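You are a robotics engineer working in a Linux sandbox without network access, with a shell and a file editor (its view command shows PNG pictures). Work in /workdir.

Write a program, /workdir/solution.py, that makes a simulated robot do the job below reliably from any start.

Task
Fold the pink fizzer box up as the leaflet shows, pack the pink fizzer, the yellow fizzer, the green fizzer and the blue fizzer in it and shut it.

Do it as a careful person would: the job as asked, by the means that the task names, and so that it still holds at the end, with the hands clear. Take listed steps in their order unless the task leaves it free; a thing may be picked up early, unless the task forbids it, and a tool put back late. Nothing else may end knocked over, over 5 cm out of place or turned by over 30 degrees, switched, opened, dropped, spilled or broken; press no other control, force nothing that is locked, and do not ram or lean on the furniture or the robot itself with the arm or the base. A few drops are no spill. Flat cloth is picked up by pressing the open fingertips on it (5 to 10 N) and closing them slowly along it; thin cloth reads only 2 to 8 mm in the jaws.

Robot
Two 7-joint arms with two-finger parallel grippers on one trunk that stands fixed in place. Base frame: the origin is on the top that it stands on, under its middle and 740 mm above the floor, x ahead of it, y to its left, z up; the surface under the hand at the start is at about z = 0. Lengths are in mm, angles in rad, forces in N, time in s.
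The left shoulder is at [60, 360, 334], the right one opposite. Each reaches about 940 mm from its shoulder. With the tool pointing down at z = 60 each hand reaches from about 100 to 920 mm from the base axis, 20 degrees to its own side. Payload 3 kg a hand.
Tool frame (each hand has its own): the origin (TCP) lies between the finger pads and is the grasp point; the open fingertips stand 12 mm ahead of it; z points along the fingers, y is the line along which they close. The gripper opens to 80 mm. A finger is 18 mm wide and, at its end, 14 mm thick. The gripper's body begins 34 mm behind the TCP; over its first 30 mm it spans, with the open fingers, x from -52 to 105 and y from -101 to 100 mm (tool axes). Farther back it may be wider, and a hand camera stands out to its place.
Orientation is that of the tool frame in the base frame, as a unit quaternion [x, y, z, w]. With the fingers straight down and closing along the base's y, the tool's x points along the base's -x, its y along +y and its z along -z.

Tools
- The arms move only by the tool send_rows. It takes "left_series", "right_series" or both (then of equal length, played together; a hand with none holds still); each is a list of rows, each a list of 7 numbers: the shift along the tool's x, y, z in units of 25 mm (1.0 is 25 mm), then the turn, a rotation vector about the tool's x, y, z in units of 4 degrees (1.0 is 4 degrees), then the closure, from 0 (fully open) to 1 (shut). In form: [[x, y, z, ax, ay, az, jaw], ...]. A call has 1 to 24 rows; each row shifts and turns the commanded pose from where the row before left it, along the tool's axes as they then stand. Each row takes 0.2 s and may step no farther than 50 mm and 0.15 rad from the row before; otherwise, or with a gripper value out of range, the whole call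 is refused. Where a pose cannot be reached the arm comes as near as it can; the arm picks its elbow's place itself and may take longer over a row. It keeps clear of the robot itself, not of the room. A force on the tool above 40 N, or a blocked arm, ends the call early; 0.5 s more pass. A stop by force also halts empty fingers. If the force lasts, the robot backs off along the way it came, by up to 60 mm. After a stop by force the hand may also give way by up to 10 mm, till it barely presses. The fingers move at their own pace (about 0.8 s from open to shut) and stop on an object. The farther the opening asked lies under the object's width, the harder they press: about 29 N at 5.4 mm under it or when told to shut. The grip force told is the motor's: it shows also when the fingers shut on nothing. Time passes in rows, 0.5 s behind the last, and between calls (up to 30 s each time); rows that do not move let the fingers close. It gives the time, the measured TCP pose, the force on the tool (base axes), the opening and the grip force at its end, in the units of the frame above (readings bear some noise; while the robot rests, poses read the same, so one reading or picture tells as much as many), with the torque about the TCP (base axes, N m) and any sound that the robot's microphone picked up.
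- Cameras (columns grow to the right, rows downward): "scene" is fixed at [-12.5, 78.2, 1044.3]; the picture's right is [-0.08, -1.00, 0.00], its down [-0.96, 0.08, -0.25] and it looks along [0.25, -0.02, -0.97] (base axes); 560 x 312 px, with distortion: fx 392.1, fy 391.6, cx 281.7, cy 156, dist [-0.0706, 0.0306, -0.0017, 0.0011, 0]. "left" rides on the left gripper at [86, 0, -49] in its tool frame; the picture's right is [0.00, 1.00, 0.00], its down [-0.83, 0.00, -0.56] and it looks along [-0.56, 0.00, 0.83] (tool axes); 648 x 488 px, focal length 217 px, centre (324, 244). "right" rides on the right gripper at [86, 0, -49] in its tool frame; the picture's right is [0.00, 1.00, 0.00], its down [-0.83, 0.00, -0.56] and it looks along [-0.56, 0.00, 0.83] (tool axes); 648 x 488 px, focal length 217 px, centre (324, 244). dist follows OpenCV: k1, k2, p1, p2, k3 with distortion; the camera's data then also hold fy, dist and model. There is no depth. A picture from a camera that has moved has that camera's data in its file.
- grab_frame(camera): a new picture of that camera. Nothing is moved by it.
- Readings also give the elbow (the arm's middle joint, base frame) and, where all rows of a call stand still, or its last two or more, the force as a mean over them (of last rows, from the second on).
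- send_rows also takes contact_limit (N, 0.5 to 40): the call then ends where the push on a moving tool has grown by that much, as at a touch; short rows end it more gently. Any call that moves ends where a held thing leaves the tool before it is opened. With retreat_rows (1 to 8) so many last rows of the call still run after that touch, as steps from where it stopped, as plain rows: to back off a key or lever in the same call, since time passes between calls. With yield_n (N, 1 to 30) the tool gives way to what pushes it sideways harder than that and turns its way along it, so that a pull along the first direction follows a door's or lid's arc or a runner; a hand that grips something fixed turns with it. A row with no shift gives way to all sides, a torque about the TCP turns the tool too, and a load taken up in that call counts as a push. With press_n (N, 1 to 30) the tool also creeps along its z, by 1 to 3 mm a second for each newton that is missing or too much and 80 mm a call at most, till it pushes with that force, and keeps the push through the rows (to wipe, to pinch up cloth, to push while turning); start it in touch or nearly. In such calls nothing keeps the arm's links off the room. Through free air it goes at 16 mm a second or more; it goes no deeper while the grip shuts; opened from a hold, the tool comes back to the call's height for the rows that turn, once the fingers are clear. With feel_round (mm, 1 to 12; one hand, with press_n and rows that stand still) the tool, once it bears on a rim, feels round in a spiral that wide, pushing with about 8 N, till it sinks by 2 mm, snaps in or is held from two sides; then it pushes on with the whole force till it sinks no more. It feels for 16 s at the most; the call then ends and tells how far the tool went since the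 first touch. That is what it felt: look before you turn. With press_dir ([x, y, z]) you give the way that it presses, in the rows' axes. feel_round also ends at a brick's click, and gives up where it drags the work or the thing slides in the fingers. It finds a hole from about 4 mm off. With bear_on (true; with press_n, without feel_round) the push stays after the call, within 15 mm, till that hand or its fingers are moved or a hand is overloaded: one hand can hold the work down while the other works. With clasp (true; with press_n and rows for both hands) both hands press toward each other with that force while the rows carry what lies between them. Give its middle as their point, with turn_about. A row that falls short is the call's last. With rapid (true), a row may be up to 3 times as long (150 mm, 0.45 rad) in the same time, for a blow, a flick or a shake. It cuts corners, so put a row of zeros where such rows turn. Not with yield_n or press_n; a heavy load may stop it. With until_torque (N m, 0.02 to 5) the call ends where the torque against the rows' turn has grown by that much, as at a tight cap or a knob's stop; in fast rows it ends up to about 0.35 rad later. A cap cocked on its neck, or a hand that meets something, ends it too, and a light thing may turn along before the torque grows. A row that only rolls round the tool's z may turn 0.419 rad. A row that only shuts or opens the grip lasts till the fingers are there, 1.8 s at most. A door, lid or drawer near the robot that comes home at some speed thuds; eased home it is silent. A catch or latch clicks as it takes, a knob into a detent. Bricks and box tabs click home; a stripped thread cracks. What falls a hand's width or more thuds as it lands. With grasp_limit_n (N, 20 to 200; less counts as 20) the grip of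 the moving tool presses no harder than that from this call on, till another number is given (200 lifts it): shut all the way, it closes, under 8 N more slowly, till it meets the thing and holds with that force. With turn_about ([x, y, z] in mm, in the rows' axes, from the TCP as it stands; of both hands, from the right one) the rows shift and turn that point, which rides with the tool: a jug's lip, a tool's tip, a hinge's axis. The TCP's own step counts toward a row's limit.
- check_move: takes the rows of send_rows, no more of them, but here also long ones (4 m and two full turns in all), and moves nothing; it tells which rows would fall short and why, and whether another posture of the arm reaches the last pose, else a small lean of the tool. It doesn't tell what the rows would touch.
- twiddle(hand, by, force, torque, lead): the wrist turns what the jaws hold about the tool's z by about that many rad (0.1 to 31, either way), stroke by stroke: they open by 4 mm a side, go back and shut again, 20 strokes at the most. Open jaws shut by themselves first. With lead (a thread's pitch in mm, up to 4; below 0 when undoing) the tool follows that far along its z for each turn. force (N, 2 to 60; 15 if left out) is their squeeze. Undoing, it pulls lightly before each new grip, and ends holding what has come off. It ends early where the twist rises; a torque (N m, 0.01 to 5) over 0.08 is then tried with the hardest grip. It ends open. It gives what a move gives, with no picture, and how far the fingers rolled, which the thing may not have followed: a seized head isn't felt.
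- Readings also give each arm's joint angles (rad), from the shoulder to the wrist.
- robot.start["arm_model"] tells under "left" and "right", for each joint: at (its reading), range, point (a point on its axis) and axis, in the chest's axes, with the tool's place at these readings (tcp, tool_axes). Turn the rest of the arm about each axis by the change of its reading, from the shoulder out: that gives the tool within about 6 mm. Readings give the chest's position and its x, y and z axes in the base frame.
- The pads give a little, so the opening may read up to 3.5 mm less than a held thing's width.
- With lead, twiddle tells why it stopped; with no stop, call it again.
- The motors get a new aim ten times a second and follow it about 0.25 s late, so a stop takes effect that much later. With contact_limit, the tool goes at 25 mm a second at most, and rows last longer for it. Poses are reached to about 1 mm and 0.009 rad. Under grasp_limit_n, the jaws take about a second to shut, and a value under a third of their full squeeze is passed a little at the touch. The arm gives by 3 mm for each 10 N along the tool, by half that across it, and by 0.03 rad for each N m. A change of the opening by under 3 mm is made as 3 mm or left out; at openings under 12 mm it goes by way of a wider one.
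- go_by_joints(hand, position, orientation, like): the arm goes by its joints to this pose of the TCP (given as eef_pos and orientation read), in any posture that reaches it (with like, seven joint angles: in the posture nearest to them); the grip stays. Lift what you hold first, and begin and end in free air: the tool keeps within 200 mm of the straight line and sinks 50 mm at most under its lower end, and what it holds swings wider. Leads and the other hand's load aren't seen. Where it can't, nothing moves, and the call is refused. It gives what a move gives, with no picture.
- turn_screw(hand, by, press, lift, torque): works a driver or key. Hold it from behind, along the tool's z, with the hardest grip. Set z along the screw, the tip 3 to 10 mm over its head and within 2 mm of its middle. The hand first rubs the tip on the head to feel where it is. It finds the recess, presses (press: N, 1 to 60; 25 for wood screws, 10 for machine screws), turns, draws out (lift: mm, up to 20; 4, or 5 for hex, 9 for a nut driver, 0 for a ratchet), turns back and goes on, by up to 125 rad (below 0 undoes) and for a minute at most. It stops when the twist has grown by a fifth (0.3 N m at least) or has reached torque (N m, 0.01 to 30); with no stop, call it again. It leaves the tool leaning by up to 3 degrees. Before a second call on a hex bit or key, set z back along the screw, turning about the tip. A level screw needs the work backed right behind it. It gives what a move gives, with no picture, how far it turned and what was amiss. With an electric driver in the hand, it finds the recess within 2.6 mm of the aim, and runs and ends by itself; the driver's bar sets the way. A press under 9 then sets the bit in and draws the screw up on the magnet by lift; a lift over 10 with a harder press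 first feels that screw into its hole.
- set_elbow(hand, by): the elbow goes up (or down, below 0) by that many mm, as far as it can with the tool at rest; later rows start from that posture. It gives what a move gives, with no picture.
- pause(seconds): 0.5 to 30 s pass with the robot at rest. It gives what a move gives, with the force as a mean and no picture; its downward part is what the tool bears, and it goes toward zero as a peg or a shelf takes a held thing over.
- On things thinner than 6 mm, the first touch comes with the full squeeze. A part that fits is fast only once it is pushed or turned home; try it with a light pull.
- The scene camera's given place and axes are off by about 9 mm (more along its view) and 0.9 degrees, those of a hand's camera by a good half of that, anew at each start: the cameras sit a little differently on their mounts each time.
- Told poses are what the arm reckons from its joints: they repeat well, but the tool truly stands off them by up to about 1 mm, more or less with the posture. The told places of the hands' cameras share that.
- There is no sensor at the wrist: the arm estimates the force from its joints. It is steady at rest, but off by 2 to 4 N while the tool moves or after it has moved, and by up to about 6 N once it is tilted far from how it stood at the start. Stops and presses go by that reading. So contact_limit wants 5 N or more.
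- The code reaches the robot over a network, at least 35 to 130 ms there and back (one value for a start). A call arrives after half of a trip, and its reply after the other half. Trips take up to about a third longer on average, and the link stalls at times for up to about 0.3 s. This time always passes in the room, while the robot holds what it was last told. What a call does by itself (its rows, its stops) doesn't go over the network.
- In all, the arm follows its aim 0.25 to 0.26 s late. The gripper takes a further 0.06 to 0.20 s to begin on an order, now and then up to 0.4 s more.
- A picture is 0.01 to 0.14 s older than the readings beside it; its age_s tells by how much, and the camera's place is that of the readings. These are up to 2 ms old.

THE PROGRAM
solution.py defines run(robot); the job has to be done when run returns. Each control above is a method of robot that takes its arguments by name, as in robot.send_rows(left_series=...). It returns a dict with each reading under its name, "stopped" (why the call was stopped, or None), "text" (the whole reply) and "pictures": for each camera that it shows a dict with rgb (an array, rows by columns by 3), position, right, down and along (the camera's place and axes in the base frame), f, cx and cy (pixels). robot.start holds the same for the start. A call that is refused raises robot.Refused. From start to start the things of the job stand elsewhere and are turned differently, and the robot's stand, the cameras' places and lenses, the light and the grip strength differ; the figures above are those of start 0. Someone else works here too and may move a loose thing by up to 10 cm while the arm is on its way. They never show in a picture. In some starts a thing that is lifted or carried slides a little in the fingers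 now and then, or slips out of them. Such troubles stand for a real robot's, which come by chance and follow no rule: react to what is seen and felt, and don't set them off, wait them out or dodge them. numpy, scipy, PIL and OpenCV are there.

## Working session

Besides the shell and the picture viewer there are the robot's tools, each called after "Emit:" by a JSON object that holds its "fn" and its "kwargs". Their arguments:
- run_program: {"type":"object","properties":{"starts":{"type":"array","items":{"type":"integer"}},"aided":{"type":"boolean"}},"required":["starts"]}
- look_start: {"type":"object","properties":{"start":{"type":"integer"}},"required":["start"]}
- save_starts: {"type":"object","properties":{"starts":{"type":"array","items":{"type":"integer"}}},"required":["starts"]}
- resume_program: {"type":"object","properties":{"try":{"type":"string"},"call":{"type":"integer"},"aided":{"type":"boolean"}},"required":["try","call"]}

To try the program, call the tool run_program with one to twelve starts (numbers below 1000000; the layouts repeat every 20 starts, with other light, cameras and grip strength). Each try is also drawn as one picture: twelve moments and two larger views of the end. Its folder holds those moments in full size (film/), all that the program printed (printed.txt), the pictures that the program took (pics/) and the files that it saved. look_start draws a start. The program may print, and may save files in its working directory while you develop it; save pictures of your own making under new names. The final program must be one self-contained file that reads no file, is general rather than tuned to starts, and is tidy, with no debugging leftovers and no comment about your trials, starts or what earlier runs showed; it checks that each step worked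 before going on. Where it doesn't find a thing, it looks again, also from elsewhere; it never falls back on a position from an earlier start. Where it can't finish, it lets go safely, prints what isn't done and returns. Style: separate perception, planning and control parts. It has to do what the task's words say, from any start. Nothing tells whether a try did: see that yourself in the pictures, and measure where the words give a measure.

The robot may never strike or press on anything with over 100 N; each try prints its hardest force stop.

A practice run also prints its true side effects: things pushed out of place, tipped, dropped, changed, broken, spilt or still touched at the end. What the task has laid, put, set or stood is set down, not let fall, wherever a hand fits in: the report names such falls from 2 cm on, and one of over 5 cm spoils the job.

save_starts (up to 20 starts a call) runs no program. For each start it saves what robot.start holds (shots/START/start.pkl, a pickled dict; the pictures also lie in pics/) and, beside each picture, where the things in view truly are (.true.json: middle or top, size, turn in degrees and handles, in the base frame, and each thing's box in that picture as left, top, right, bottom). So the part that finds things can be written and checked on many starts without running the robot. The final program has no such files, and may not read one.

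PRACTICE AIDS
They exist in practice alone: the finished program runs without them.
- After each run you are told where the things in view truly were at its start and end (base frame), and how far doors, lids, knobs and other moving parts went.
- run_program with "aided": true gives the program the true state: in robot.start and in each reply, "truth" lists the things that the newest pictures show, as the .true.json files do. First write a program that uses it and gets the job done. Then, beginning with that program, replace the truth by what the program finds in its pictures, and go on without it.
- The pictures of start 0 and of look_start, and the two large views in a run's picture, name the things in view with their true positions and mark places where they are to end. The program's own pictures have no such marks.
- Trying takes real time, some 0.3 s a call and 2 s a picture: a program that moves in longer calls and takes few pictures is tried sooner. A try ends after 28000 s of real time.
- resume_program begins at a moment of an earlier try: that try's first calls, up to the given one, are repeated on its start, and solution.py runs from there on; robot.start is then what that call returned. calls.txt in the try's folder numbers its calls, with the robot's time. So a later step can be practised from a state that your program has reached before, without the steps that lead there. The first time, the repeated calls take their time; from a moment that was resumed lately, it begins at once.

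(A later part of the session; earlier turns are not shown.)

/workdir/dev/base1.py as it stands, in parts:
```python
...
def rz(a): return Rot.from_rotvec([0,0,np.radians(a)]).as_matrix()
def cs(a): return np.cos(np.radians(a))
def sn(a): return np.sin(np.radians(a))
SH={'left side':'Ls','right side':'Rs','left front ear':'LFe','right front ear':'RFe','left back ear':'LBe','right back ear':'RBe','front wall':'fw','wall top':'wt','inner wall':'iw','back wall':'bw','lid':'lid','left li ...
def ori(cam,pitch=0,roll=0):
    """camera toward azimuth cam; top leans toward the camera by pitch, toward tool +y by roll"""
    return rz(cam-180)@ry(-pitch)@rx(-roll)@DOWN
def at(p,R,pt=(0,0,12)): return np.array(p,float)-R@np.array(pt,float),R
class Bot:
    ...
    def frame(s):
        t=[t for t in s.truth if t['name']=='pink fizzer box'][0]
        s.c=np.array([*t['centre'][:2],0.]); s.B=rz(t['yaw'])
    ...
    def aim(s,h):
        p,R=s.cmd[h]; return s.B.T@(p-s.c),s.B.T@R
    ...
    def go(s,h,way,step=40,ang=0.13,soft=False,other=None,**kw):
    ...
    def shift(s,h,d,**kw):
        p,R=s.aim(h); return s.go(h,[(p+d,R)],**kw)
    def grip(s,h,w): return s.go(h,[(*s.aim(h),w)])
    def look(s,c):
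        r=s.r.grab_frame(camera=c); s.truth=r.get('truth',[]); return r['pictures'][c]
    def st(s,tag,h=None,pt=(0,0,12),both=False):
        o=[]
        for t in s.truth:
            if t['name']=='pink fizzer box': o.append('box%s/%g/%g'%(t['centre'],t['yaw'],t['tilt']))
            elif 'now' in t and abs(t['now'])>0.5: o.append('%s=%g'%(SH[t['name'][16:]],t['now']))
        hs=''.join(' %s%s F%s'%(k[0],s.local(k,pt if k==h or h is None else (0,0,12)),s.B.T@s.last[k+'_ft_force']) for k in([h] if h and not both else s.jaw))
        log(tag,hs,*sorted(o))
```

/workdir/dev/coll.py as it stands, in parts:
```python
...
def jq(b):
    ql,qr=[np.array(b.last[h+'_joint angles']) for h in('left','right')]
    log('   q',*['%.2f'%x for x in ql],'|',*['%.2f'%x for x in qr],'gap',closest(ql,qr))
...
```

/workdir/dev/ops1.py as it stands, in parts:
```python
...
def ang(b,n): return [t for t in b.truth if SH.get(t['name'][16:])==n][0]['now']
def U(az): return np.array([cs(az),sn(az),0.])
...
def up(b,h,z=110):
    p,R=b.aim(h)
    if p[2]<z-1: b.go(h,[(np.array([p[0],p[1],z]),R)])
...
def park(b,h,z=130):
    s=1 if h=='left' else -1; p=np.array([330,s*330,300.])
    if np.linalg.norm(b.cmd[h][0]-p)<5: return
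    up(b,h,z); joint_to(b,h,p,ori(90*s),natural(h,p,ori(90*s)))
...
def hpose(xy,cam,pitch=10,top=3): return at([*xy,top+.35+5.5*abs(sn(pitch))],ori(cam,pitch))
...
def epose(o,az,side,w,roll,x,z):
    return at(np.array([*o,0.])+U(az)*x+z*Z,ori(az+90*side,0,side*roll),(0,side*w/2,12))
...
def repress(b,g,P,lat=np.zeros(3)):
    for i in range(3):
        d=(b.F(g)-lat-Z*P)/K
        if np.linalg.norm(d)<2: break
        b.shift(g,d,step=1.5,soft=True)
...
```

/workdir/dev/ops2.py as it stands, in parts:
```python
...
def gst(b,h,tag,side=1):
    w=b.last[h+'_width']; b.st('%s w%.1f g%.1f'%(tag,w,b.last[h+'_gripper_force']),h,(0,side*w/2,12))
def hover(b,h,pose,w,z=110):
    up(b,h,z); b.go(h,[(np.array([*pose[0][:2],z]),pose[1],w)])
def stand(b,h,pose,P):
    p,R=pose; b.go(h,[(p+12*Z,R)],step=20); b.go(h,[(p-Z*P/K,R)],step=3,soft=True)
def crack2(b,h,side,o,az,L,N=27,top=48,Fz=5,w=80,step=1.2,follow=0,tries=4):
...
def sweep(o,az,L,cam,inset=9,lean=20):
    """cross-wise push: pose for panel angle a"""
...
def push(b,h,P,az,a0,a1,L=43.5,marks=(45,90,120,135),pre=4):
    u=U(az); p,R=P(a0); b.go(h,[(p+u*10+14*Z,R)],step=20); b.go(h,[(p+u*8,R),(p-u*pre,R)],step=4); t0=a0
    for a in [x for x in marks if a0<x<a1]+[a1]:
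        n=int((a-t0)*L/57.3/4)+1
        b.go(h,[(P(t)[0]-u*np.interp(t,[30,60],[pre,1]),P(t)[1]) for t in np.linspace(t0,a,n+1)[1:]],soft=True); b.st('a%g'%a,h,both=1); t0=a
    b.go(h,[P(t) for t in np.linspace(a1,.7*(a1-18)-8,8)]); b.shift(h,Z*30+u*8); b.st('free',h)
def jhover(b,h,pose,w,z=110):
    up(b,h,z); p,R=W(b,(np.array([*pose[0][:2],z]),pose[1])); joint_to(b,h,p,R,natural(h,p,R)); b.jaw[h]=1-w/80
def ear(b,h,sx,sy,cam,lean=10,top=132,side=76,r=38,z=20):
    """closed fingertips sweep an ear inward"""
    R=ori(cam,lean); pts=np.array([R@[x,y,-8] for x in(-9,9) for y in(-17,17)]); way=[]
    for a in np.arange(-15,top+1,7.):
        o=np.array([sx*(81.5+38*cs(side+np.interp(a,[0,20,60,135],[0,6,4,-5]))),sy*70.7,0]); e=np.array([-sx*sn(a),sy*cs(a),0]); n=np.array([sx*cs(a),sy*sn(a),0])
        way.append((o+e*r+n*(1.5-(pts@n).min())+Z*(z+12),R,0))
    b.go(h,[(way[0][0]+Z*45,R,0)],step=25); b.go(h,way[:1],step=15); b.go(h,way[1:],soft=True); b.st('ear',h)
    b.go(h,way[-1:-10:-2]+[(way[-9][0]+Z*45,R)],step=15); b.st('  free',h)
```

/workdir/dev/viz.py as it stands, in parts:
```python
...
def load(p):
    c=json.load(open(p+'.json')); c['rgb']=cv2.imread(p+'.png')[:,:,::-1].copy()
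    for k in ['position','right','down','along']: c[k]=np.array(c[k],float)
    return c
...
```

Emit:
{"fn": "resume_program", "kwargs": {"try": "044_start13", "call": 35, "aided": true}}

```text
start 13: the program ran to its end; ended at 171 s after 57 calls; force stops 0; side effects: fizzer box inner is still touched; fizzer box right back ear is still touched; picture: runs/045_start13/film.png
truly, at the start (base frame, mm): pink fizzer box middle [327.0, -59.0, 2.0], turned 171.0 degrees; pink fizzer middle [332.0, 333.0, 13.0], turned 94.0 degrees; pink fizzer box inside top [327.0, -61.0, 3.0], turned 171.0 degrees; yellow fizzer middle [327.0, 409.0, 13.0], turned 94.0 degrees; green fizzer middle [256.0, 328.0, 13.0], turned 94.0 degrees; blue fizzer middle [251.0, 404.0, 13.0], turned 94.0 degrees; fizzer box leaflet middle [599.0, 249.0, 133.0], turned -88.0 degrees; pink fizzer box left front ear middle [443.0, 22.0, 2.0], turned to -0.0 degrees (shut 90.0, open 0.0); pink fizzer box left side middle [429.0, -75.0, 2.0], turned to 0.0 degrees (shut 90.0, open 0.0); pink fizzer box inner wall middle [349.0, 84.0, 2.0], turned to 0.0 degrees (shut 90.0, open 0.0); pink fizzer box wall top middle [345.0, 60.0, 2.0], turned to -0.0 degrees (shut 90.0, open 0.0); pink fizzer box front wall middle [341.0, 35.0, 2.0], turned to -0.0 degrees (shut 90.0, open 0.0); fizzer tray middle [292.0, 368.0, 6.0], turned 94.0 degrees; pink fizzer box left back ear middle [414.0, -169.0, 2.0], turned to 0.0 degrees (shut 90.0, open 0.0); pink fizzer box right front ear middle [240.0, 53.0, 2.0], turned to -0.0 degrees (shut 90.0, open 0.0); pink fizzer box back wall middle [312.0, -154.0, 2.0], turned to -0.0 degrees (shut 90.0, open 0.0)
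truly, at the end (base frame, mm): pink fizzer box middle [338.0, -56.0, 2.0], turned 171.0 degrees; pink fizzer box inside top [338.0, -58.0, 3.0], turned 171.0 degrees; pink fizzer box inner wall middle [361.0, 87.0, 2.0], turned to 0.5 degrees (shut 90.0, open 0.0); pink fizzer box right back ear middle [269.0, -124.0, 23.0], turned to 73.4 degrees (shut 90.0, open 0.0); pink fizzer box wall top middle [357.0, 63.0, 1.0], turned to -0.4 degrees (shut 90.0, open 0.0); pink fizzer box front wall middle [353.0, 39.0, 2.0], turned to -0.1 degrees (shut 90.0, open 0.0); pink fizzer box back wall middle [323.0, -151.0, 2.0], turned to 0.0 degrees (shut 90.0, open 0.0); pink fizzer box right front ear middle [296.0, 30.0, 23.0], turned to 72.7 degrees (shut 90.0, open 0.0); pink fizzer box right side middle [258.0, -43.0, 23.0], turned to 90.4 degrees (shut 90.0, open 0.0); pink fizzer box right lid wing middle [217.0, -228.0, 2.0], turned to 0.3 degrees (shut 90.0, open 0.0); pink fizzer box left front ear middle [455.0, 25.0, 6.0], turned to 0.0 degrees (shut 90.0, open 0.0); pink fizzer box lid middle [309.0, -240.0, 2.0], turned to 0.0 degrees (shut 90.0, open 0.0); pink fizzer box left back ear middle [425.0, -166.0, 6.0], turned to 0.1 degrees (shut 90.0, open 0.0); pink fizzer box left side middle [440.0, -72.0, 6.0], turned to 11.9 degrees (shut 90.0, open 0.0); pink fizzer box left lid wing middle [401.0, -257.0, 2.0], turned to 0.6 degrees (shut 90.0, open 0.0); pink fizzer box lid flap middle [296.0, -325.0, 2.0], turned to 0.1 degrees (shut 90.0, open 0.0)
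truly, parts that move: pink fizzer box left front ear turns from 90 (shut) to 0 (open) degrees: -0 at the start, -0 to -0 on the way, 0 at the end; pink fizzer box left side turns from 90 (shut) to 0 (open) degrees: 0 at the start, 0 to 57.3 on the way, 11.9 at the end; pink fizzer box inner wall turns from 90 (shut) to 0 (open) degrees: 0 at the start, 0 to 0.5 on the way, 0.5 at the end; pink fizzer box wall top turns from 90 (shut) to 0 (open) degrees: -0 at the start, -0.4 to -0 on the way, -0.4 at the end; pink fizzer box front wall turns from 90 (shut) to 0 (open) degrees: -0 at the start, -0.1 to 0.1 on the way, -0.1 at the end; pink fizzer box left back ear turns from 90 (shut) to 0 (open) degrees: 0 at the start, 0 to 0.1 on the way, 0.1 at the end; pink fizzer box right front ear turns from 90 (shut) to 0 (open) degrees: -0 at the start, -0.6 to 143.5 on the way, 72.7 at the end; pink fizzer box back wall turns from 90 (shut) to 0 (open) degrees: -0 at the start, -0.1 to 1 on the way, 0 at the end
```

```bash
cd /workdir; dev/lg
```

```text
pick ('right', 1, 1) gap 56
   q 1.28 0.16 0.03 2.69 0.01 0.29 -0.44 | -0.34 0.47 0.90 2.46 -0.73 0.52 -0.24 gap 50 L7[  0. -78. -80.] R7[  0.  78. -80.]
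stop  l[149.3   0.4   0.3] F[2.  0.4 1.3] RBe=-0.7 RFe=-0.6 Rs=75.7 box[339.0, -62.0, 2.0]/170/0
shoved  l[159.5   1.6   0.2] F[ 2.  -0.   2.7] r[-92.   -0.3   9.2] F[ 0.6  0.2 -0.4] RBe=-0.7 RFe=-0.6 Rs=80.7 box[335.0, -62.0, 2.0]/169/0
   q 1.25 0.41 0.02 2.62 -0.02 0.12 -0.45 | -0.17 0.61 0.67 2.39 -0.90 0.45 -0.12 gap 46 L7[  0. -78. -80.] R7[  0.  72. -60.]
touch  l[155.5   3.6   0.2] F[ 2.1 -0.1  2.7] r[-120.4    0.4    0.9] F[-4.   1.4  4.5] RBe=-0.7 RFe=-0.6 Rs=85.6 box[332.0, -62.0, 2.0]/169/0
push  l[162.1   3.6   0.6] F[18.9  0.5  7.2] r[-95.6   0.9   1.6] F[-24.3  -0.8   2.6] Ls=0.9 RBe=-0.7 RFe=-0.6 Rs=111.4 box[308.0, -58.0, 2.0]/169/0
top  l[163.    3.5   0.5] F[21.   0.1  7.7] r[-76.4   0.1  37.2] F[-10.    0.6   8.3] Ls=57.3 RBe=-0.7 RFe=-0.6 Rs=111 box[307.0, -57.0, 2.0]/169/0
released  r[-107.9    0.2   12.4] F[ 2.6 -0.9  0.1] Ls=19 RBe=-0.7 RFe=-0.6 Rs=101 box[321.0, -60.0, 2.0]/169/0
   q 1.25 0.41 0.02 2.62 -0.02 0.12 -0.45 | -0.60 0.86 1.09 2.29 -0.92 0.83 -1.79 gap 124 L7[  0. -78. -80.] R7[-38.   0. -52.]
a45  l[141.5   2.6   0.4] F[ 2.9 -0.3  3.1] r[-116.1   -0.2   17.4] F[ 3.1 -0.5 -1.7] Ls=11.8 Lw=0.6 RBe=-0.7 RFe=-0.6 Rs=81 box[336.0, -56.0, 2.0]/172/0
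a90  l[141.5   2.6   0.4] F[2.6 0.  2.5] r[-90.6   0.4  30. ] F[ 0.4 -0.2 -1.1] Ls=11.8 RBe=-0.7 RFe=-0.6 Rs=80.1 box[336.0, -56.0, 2.0]/171/0
a110  l[141.5   2.6   0.4] F[2.6 0.2 2.2] r[-78.2   0.2  28.6] F[ 1.  -0.3  0.6] Ls=11.8 RBe=-0.7 RFe=-0.6 Rs=79.8 box[337.0, -56.0, 2.0]/171/0
a130  l[141.5   2.6   0.4] F[2.6 0.1 2.9] r[-68.5   0.2  24.6] F[ 0.7 -0.5  1.1] Ls=11.8 RBe=-0.7 RFe=-0.6 Rs=79.2 box[337.0, -56.0, 2.0]/171/0
free  r[-110.8    0.6   57.5] F[ 2.3 -0.6  1.1] Ls=11.9 Lw=0.6 RBe=-0.7 RFe=-0.6 Rs=78.3 box[338.0, -56.0, 2.0]/171/0
   q 1.25 0.41 0.02 2.62 -0.02 0.12 -0.45 | -0.64 0.91 1.14 2.28 -0.79 0.92 -1.87 gap 117 L7[  0. -78. -80.] R7[-38.   0. -52.]
   q 0.74 0.09 0.09 2.69 0.48 0.28 -1.36 | 0.65 0.31 -0.01 2.87 -0.05 -0.04 -0.72 gap 118 L4[ 0. 80.  0.] R4[  0.  80. -95.]
ear  l[ 53.4 -56.9  20.3] F[-0.6 -0.8 -1.4] Lw=0.6 RBe=-0.6 RFe=143.5 Rs=76.3 box[338.0, -56.0, 2.0]/171/0
  free  l[ 56.2 -90.7  65.4] F[ 0.7  0.8 -2.2] Lw=0.6 RBe=-0.6 RFe=72.8 Rs=70.7 box[338.0, -56.0, 2.0]/171/0
ear  l[-52.7 -57.   19.6] F[ 0.7 -2.  -3. ] Ls=11.9 RBe=-0.6 RFe=72.7 box[338.0, -56.0, 2.0]/171/0
  free  l[-54.6 -90.1  65. ] F[ 1.9  0.7 -2.5] Ls=11.9 Lw=0.6 RBe=-0.6 box[338.0, -56.0, 2.0]/171/0
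   ! right hand out of reach, approached as far as the arm can: row 14 (row
ear  r[55.6 93.9 20.5] F[0.6 2.6 0. ] RBe=73.5 RFe=72.7 Rs=90.6 box[338.0, -56.0, 2.0]/171/0
   ! right hand out of reach, approached as far as the arm can: row 1 (row 
ABORT  l[  -0.1 -134.7    2.9] F[ 4.5 -0.7 13.7] r[55.8 93.9 20.5] F[0.7 2.6 0. ] RBe=73.4 RFe=72.7 Rs=90.4 box[338.0, -56.0, 2.0]/171/0
   q 0.99 0.41 -0.14 2.62 0.43 0.14 -1.29 | -0.39 -1.53 1.92 2.84 1.90 1.43 -1.52 gap 6 L4[ 0. 80.  0.] R4[ 0. 80.  0.]
```

```bash
cd /workdir; sed -n '36,62p' runs/045_start13/calls.txt | tr '\n' ';'
cat >> dev/ops2.py <<'E'
def fresh(b,*names):
    for c in('scene','right','left'):
        b.look(c); got=[SH.get(t['name'][16:],t['name']) for t in b.truth]
        if all(n in got for n in names+('pink fizzer box',)): break
    b.frame()
def front(b,h,g,side,x=-20):
    o=(x,-74); az=-90; u=U(az)
    def P(y,z,roll,w,back=14): return (*at((x,y,z),ori(az+90*side,0,side*roll),(0,-side*(w/2+back),12)),w)
    a0=ang(b,'fw'); way=[]
    for a in np.arange(a0-3,100,3.):
        r=np.interp(a,[a0,60],[20,24]); w=np.interp(a,[45,85],[0,45]); d=min(10,92*sn(a)-13)
        way.append(P(-74-92*cs(a)-1.5,1.5+92*sn(a)-d,r,w))
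    p,R,w=way[0]; b.go(h,[(p+u*15+Z*45,R,0)],step=25); b.go(h,[(p+u*15+Z*12,R,0)],step=15); b.go(h,[(p+u*12,R),(p,R)],step=4)
    n=len(way)//3
    for part in(way[:n],way[n:2*n],way[2*n:]): b.go(h,part,soft=True); b.st('raise',h,both=1)
    for part in([20,25,30,35,40,45,50],[55,60,65,70]):
        b.go(h,[P(-74+40*sn(t)-1.5*cs(t)-2,44.5+40*cs(t)+1.5*sn(t),24,45) for t in part],soft=True); b.st('over%d'%part[-1],h,both=1)
    b.go(h,[P(-46,z,24,45,0) for z in(52,49,46)],step=3,soft=True); b.st('flat',h,both=1); jq(b)
def tuck(b,h,side,x=-20):
    az=-90
    def P(y,z,roll,w,back=14): return (*at((x,y,z),ori(az+90*side,0,side*roll),(0,-side*(w/2+back),12)),w)
    for part in([0,10,20],[30,40],[50,60],[70,80],[90]):
        way=[]
        for f in part:
            y,z=-67+24*cs(f)+1.5*sn(f),44.5-24*sn(f)+1.5*cs(f); r=np.interp(f,[0,60],[22,0]); way.append(P(y,z,r,(y+76)/cs(r),0))
        b.go(h,way,step=2.5,ang=.04,soft=True); gst(b,h,'tuck%d'%f,side)
    b.grip(h,0); gst(b,h,'shut',side)
E
cat > dev/e8.py <<'E'
def run(robot):
    b=Bot(robot); s,n=-1,'Ls'; az=180; o=(-81.5,0); h,g='right','left'
    P=sweep(o,az,43.5,'out'); fresh(b,n); hover(b,h,P(19),60,60); fresh(b,n); b.st('now')
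    push(b,h,P,az,ang(b,n),45,pre=22); fresh(b,n)
    P=sweep((-81.5+3,0),az,43.5,'out')
    b.go(h,[P(t) for t in range(60,131,5)]); b.st('130',h); b.go(h,[P(t) for t in range(120,59,-10)]); b.shift(h,Z*30+U(az)*8); up(b,h); up(b,g); fresh(b,n); b.st('free')
    park(b,'left'); jhover(b,h,at((-84,30,25),ori(90)),40,90); b.go(h,[at((-84,30,25),ori(90))],step=15); b.grip(h,0); gst(b,h,'grip')
    p,R=b.aim(h); b.c=np.array([372,5,0.]); b.B=rz(180); b.go(h,[(p,R)],step=10,ang=.04); b.grip(h,40); up(b,h); fresh(b); b.st('moved')
    H=hpose((0,105),90,0); hover(b,'right',H,80); stand(b,'right',H,16)
    jhover(b,'left',hpose((0,-110),-90,10),0); jq(b)
    for sx in(1,-1): ear(b,'left',sx,-1,-90,top=120)
    up(b,'right',80); H=hpose((0,-135),-90,0); hover(b,'left',H,80,80); stand(b,'left',H,16); fresh(b,'RBe','LBe')
    for sx in(1,-1): ear(b,'right',sx,1,90,lean=0,top=120)
    jq(b); up(b,'left',80); fresh(b,'fw','iw','wt','RFe','LFe')
    H=hpose((10,45),90,0); hover(b,'right',H,30,80); stand(b,'right',H,22); repress(b,'right',22,U(90)*4); b.st('held',both=1)
    side=1; hover(b,'left',epose((0,-74),-90,side,80,2,100,0),80,80); jq(b)
    crack2(b,'left',side,(0,-74),-90,93,N=14,top=48,step=1.6,tries=1)
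E
sed -i 's/b.go(h,way\[-1:-10:-2\]+\[(way\[-9\]\[0\]+Z\*45,R)\],step=15)/b.go(h,way[-1:-12:-2]+[(way[-11][0]+Z*45,R)],step=15)/' dev/ops2.py; dev/mk e8
```

```text
36 64.4 s grab_frame;37 66.2 s go_by_joints;38 69.0 s go_by_joints;39 72.0 s go_by_joints;40 73.2 s send_rows;41 75.6 s send_rows;42 76.8 s send_rows;43 82.1 s send_rows;44 83.1 s send_rows;45 84.1 s send_rows;46 85.3 s send_rows;47 87.0 s send_rows;48 89.2 s send_rows;49 91.4 s send_rows;50 93.0 s send_rows;51 94.2 s send_rows;52 99.5 s send_rows;53 101.5 s send_rows;54 103.9 s send_rows;55 104.7 s send_rows;56 108.0 s send_rows;57 108.9 s send_rows;58 111.1 s send_rows;59 112.7 s send_rows;60 115.1 s send_rows;61 116.5 s send_rows;62 117.8 s send_rows;
```

Emit:
{"fn": "resume_program", "kwargs": {"try": "045_start13", "call": 56, "aided": true}}

```text
start 13: the program ran to its end; ended at 160 s after 36 calls; force stops 1, the hardest at 40 N; side effects: fizzer box back is still touched; picture: runs/046_start13/film.png
truly, at the start (base frame, mm): pink fizzer box middle [327.0, -59.0, 2.0], turned 171.0 degrees; pink fizzer middle [332.0, 333.0, 13.0], turned 94.0 degrees; pink fizzer box inside top [327.0, -61.0, 3.0], turned 171.0 degrees; yellow fizzer middle [327.0, 409.0, 13.0], turned 94.0 degrees; green fizzer middle [256.0, 328.0, 13.0], turned 94.0 degrees; blue fizzer middle [251.0, 404.0, 13.0], turned 94.0 degrees; fizzer box leaflet middle [599.0, 249.0, 133.0], turned -88.0 degrees; pink fizzer box left front ear middle [443.0, 22.0, 2.0], turned to -0.0 degrees (shut 90.0, open 0.0); pink fizzer box left side middle [429.0, -75.0, 2.0], turned to 0.0 degrees (shut 90.0, open 0.0); pink fizzer box inner wall middle [349.0, 84.0, 2.0], turned to 0.0 degrees (shut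 90.0, open 0.0); pink fizzer box wall top middle [345.0, 60.0, 2.0], turned to -0.0 degrees (shut 90.0, open 0.0); pink fizzer box front wall middle [341.0, 35.0, 2.0], turned to -0.0 degrees (shut 90.0, open 0.0); fizzer tray middle [292.0, 368.0, 6.0], turned 94.0 degrees; pink fizzer box left back ear middle [414.0, -169.0, 2.0], turned to 0.0 degrees (shut 90.0, open 0.0); pink fizzer box right front ear middle [240.0, 53.0, 2.0], turned to -0.0 degrees (shut 90.0, open 0.0); pink fizzer box back wall middle [312.0, -154.0, 2.0], turned to -0.0 degrees (shut 90.0, open 0.0)
truly, at the end (base frame, mm): pink fizzer box middle [340.0, -55.0, 2.0], turned 172.0 degrees; pink fizzer box inside top [339.0, -56.0, 3.0], turned 172.0 degrees; pink fizzer box back wall middle [327.0, -149.0, 2.0], turned to -0.0 degrees (shut 90.0, open 0.0); pink fizzer box left front ear middle [453.0, 29.0, 11.0], turned to -0.0 degrees (shut 90.0, open 0.0); pink fizzer box lid middle [314.0, -239.0, 2.0], turned to 0.1 degrees (shut 90.0, open 0.0); pink fizzer box right back ear middle [239.0, -137.0, 22.0], turned to -0.6 degrees (shut 90.0, open 0.0); pink fizzer box left back ear middle [426.0, -163.0, 11.0], turned to -0.0 degrees (shut 90.0, open 0.0); pink fizzer box left side middle [440.0, -68.0, 11.0], turned to 25.9 degrees (shut 90.0, open 0.0); pink fizzer box right lid wing middle [221.0, -229.0, 2.0], turned to 0.3 degrees (shut 90.0, open 0.0); pink fizzer box left lid wing middle [406.0, -255.0, 2.0], turned to 0.3 degrees (shut 90.0, open 0.0); pink fizzer box right side middle [253.0, -43.0, 22.0], turned to 72.8 degrees (shut 90.0, open 0.0); pink fizzer box front wall middle [353.0, 40.0, 2.0], turned to 0.2 degrees (shut 90.0, open 0.0); pink fizzer box wall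 top middle [356.0, 65.0, 2.0], turned to -0.0 degrees (shut 90.0, open 0.0); pink fizzer box inner wall middle [359.0, 89.0, 2.0], turned to -0.0 degrees (shut 90.0, open 0.0); pink fizzer box lid flap middle [302.0, -324.0, 2.0], turned to 0.1 degrees (shut 90.0, open 0.0); pink fizzer box right front ear middle [287.0, 35.0, 29.0], turned to 65.4 degrees (shut 90.0, open 0.0)
truly, parts that move: pink fizzer box left front ear turns from 90 (shut) to 0 (open) degrees: -0 at the start, -0 to -0 on the way, -0 at the end; pink fizzer box left side turns from 90 (shut) to 0 (open) degrees: 0 at the start, 0 to 57.3 on the way, 25.9 at the end; pink fizzer box inner wall turns from 90 (shut) to 0 (open) degrees: 0 at the start, 0 to 0 on the way, -0 at the end; pink fizzer box wall top turns from 90 (shut) to 0 (open) degrees: -0 at the start, -0 to -0 on the way, -0 at the end; pink fizzer box front wall turns from 90 (shut) to 0 (open) degrees: -0 at the start, -0 to 0.2 on the way, 0.2 at the end; pink fizzer box left back ear turns from 90 (shut) to 0 (open) degrees: 0 at the start, 0 to 0.1 on the way, -0 at the end; pink fizzer box right front ear turns from 90 (shut) to 0 (open) degrees: -0 at the start, -0.6 to 129 on the way, 65.4 at the end; pink fizzer box back wall turns from 90 (shut) to 0 (open) degrees: -0 at the start, -0.1 to 1 on the way, -0 at the end
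```

```bash
cd /workdir; dev/lg
```

```text
now  l[157.4   0.6   0.4] F[2.7 0.2 2.5] r[-128.4   -2.4   47.5] F[ 1.6 -2.1  0.5] Ls=25.8 RBe=-0.7 RFe=-0.6 Rs=79.1 box[338.0, -54.0, 2.0]/173/0
a45  l[157.4   0.6   0.4] F[ 2.3 -0.1  2.4] r[-106.    -0.3   17. ] F[ 1.7  1.3 -1.4] Ls=29.9 RBe=-0.7 RFe=-0.6 Rs=105.3 box[322.0, -52.0, 6.0]/173/3
free  r[-140.5    0.3   32.6] F[ 1.4  0.1 -1.1] Ls=26 RBe=-0.7 RFe=-0.6 Rs=79.4 box[337.0, -54.0, 2.0]/173/0
130  r[-66.1  -0.4  24.3] F[ 1.2 -1.9  0.5] Ls=25.9 RBe=-0.7 RFe=-0.6 Rs=78.1 box[338.0, -54.0, 2.0]/172/0
free  l[158.    3.1  96.9] F[-0.  -0.4 -2. ] r[-113.1   -1.5   98.5] F[ 3.4 -0.9 -2.7] Ls=25.9 RBe=-0.6 RFe=-0.6 Rs=75.7 box[339.0, -54.0, 2.0]/172/0
grip w0.0 g28.9  r[-84.   30.1  25. ] F[ 1.5  0.9 -0.9] Ls=25.9 RBe=-0.6 RFe=-0.6 Rs=75.7 box[339.0, -54.0, 2.0]/172/0
moved  l[  62.6 -379.4  288. ] F[-0.3  1.  -1.8] r[-111.4  -45.2   98.5] F[ 0.8 -2.4  0.6] Ls=25.9 RBe=-0.6 RFe=-0.6 Rs=75.7 box[339.0, -54.0, 2.0]/172/0
  joint_to off 0.11458572653361998 None
   q 0.76 0.09 0.07 2.70 0.48 0.27 -1.34 | 0.63 0.32 -0.01 2.86 -0.11 -0.04 -0.70 gap 120 L7[-38.   0. -52.] R5[-88.   0.  64.]
ear  l[ 51.5 -65.4  20.3] F[ 1.6 -1.9 -1.2] RBe=-0.6 RFe=129 Rs=81.5 box[340.0, -54.0, 2.0]/172/0
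  free  l[  72.7 -107.8   65.2] F[ 1.7  0.5 -0.5] RBe=-0.6 RFe=65.4 Rs=72.8 box[340.0, -54.0, 2.0]/172/0
   ! stopped in row 3 (left hand): the force on the tool passed its limit a
ABORT  l[-120.2  -98.8   56.6] F[ 0.5  0.1 -1.5] r[  0.4 104.4   3.3] F[ 0.3 -1.6  1.1] Ls=25.9 RBe=-0.6 Rs=72.8 box[340.0, -55.0, 2.0]/172/0
   q 0.82 0.42 -0.12 2.32 0.56 0.35 -1.52 | 0.63 0.31 -0.01 2.86 -0.11 -0.03 -0.70 gap 72 L4[ 0. 80.  0.] R5[-88.   0. -36.]
```

```bash
cd /workdir; python3 - <<'E'
import pickle,numpy as np
np.set_printoptions(precision=2,suppress=True,linewidth=200)
for s in (0,7,15):
    st=pickle.load(open('shots/%d/start.pkl'%s,'rb')); m=st['arm_model']
    if s==0: print(st.keys(), m.keys(), type(m['left']), m['left'] if not isinstance(m['left'],dict) else {k:(v if k!='joints' else v[:2]) for k,v in m['left'].items()}); print({k:(v if k!='rgb' else v.shape) for k,v in st['pictures']['left'].items()})
    print(st['chest position'], st['chest axes'])
E
```

```text
dict_keys(['stopped', 'text', 'time_s', 'left_eef_pos', 'left_orientation', 'left_ft_force', 'left_wrist_torque', 'left_width', 'left_gripper_force', 'left_joint angles', 'left_elbow', 'right_eef_pos', 'right_orientation', 'right_ft_force', 'right_wrist_torque', 'right_width', 'right_gripper_force', 'right_joint angles', 'right_elbow', 'chest position', 'chest axes', 'pictures', 'arm_model']) dict_keys(['left', 'right']) <class 'dict'> {'at': [-0.27192, -0.34104, 0.00401, 2.45568, 0.00157, 1.02678, -0.26861], 'range': [[-2.86234, 2.86234], [-1.72788, 1.72788], [-2.86234, 2.86234], [0.10472, 3.03687], [-2.86234, 2.86234], [-0.57596, 3.12414], [-3.64774, 2.07694]], 'point': [[60.0, 360.0, 0.0], [60.0, 360.0, 0.0], [-41.8, 331.6, 297.8], [33.2, 352.2, 325.4], [391.1, 450.7, 197.4], [391.1, 450.7, 197.4], [476.0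, 474.1, 90.4]], 'axis': [[0.0, 0.0, -1.0], [-0.2686, 0.9632, 0.0], [0.3222, 0.0899, -0.9424], [-0.2649, 0.9643, 0.0014], [-0.825, -0.2274, 0.5174], [-0.2657, 0.9641, 0.0], [-0.0003, -0.0001, 1.0]], 'slides': [False, False, False, False, False, False, False], 'tcp': [476.0, 474.1, -9.6], 'tool_axes': [[-1.0, -0.0003, -0.0003], [-0.0003, 1.0, 0.0001], [0.0003, 0.0001, -1.0]]}
{'position': array([390.8, 474. , 372.8]), 'right': array([-0.,  1., -0.]), 'down': array([0.83, 0.  , 0.56]), 'along': array([ 0.56, -0.  , -0.83]), 'f': 216.7, 'cx': 324.0, 'cy': 244.0, 'age_s': 0.026, 'rgb': (488, 648, 3)}
[-0.0, 0.1, 333.9] [[1.0, 0.0, 0.0], [0.0, 1.0, 0.0], [0.0, 0.0, 1.0]]
[0.0, 0.0, 334.0] [[1.0, 0.0, 0.0], [0.0, 1.0, 0.0], [0.0, 0.0, 1.0]]
[-0.0, 0.1, 333.9] [[1.0, 0.0, 0.0], [0.0, 1.0, 0.0], [0.0, 0.0, 1.0]]
```

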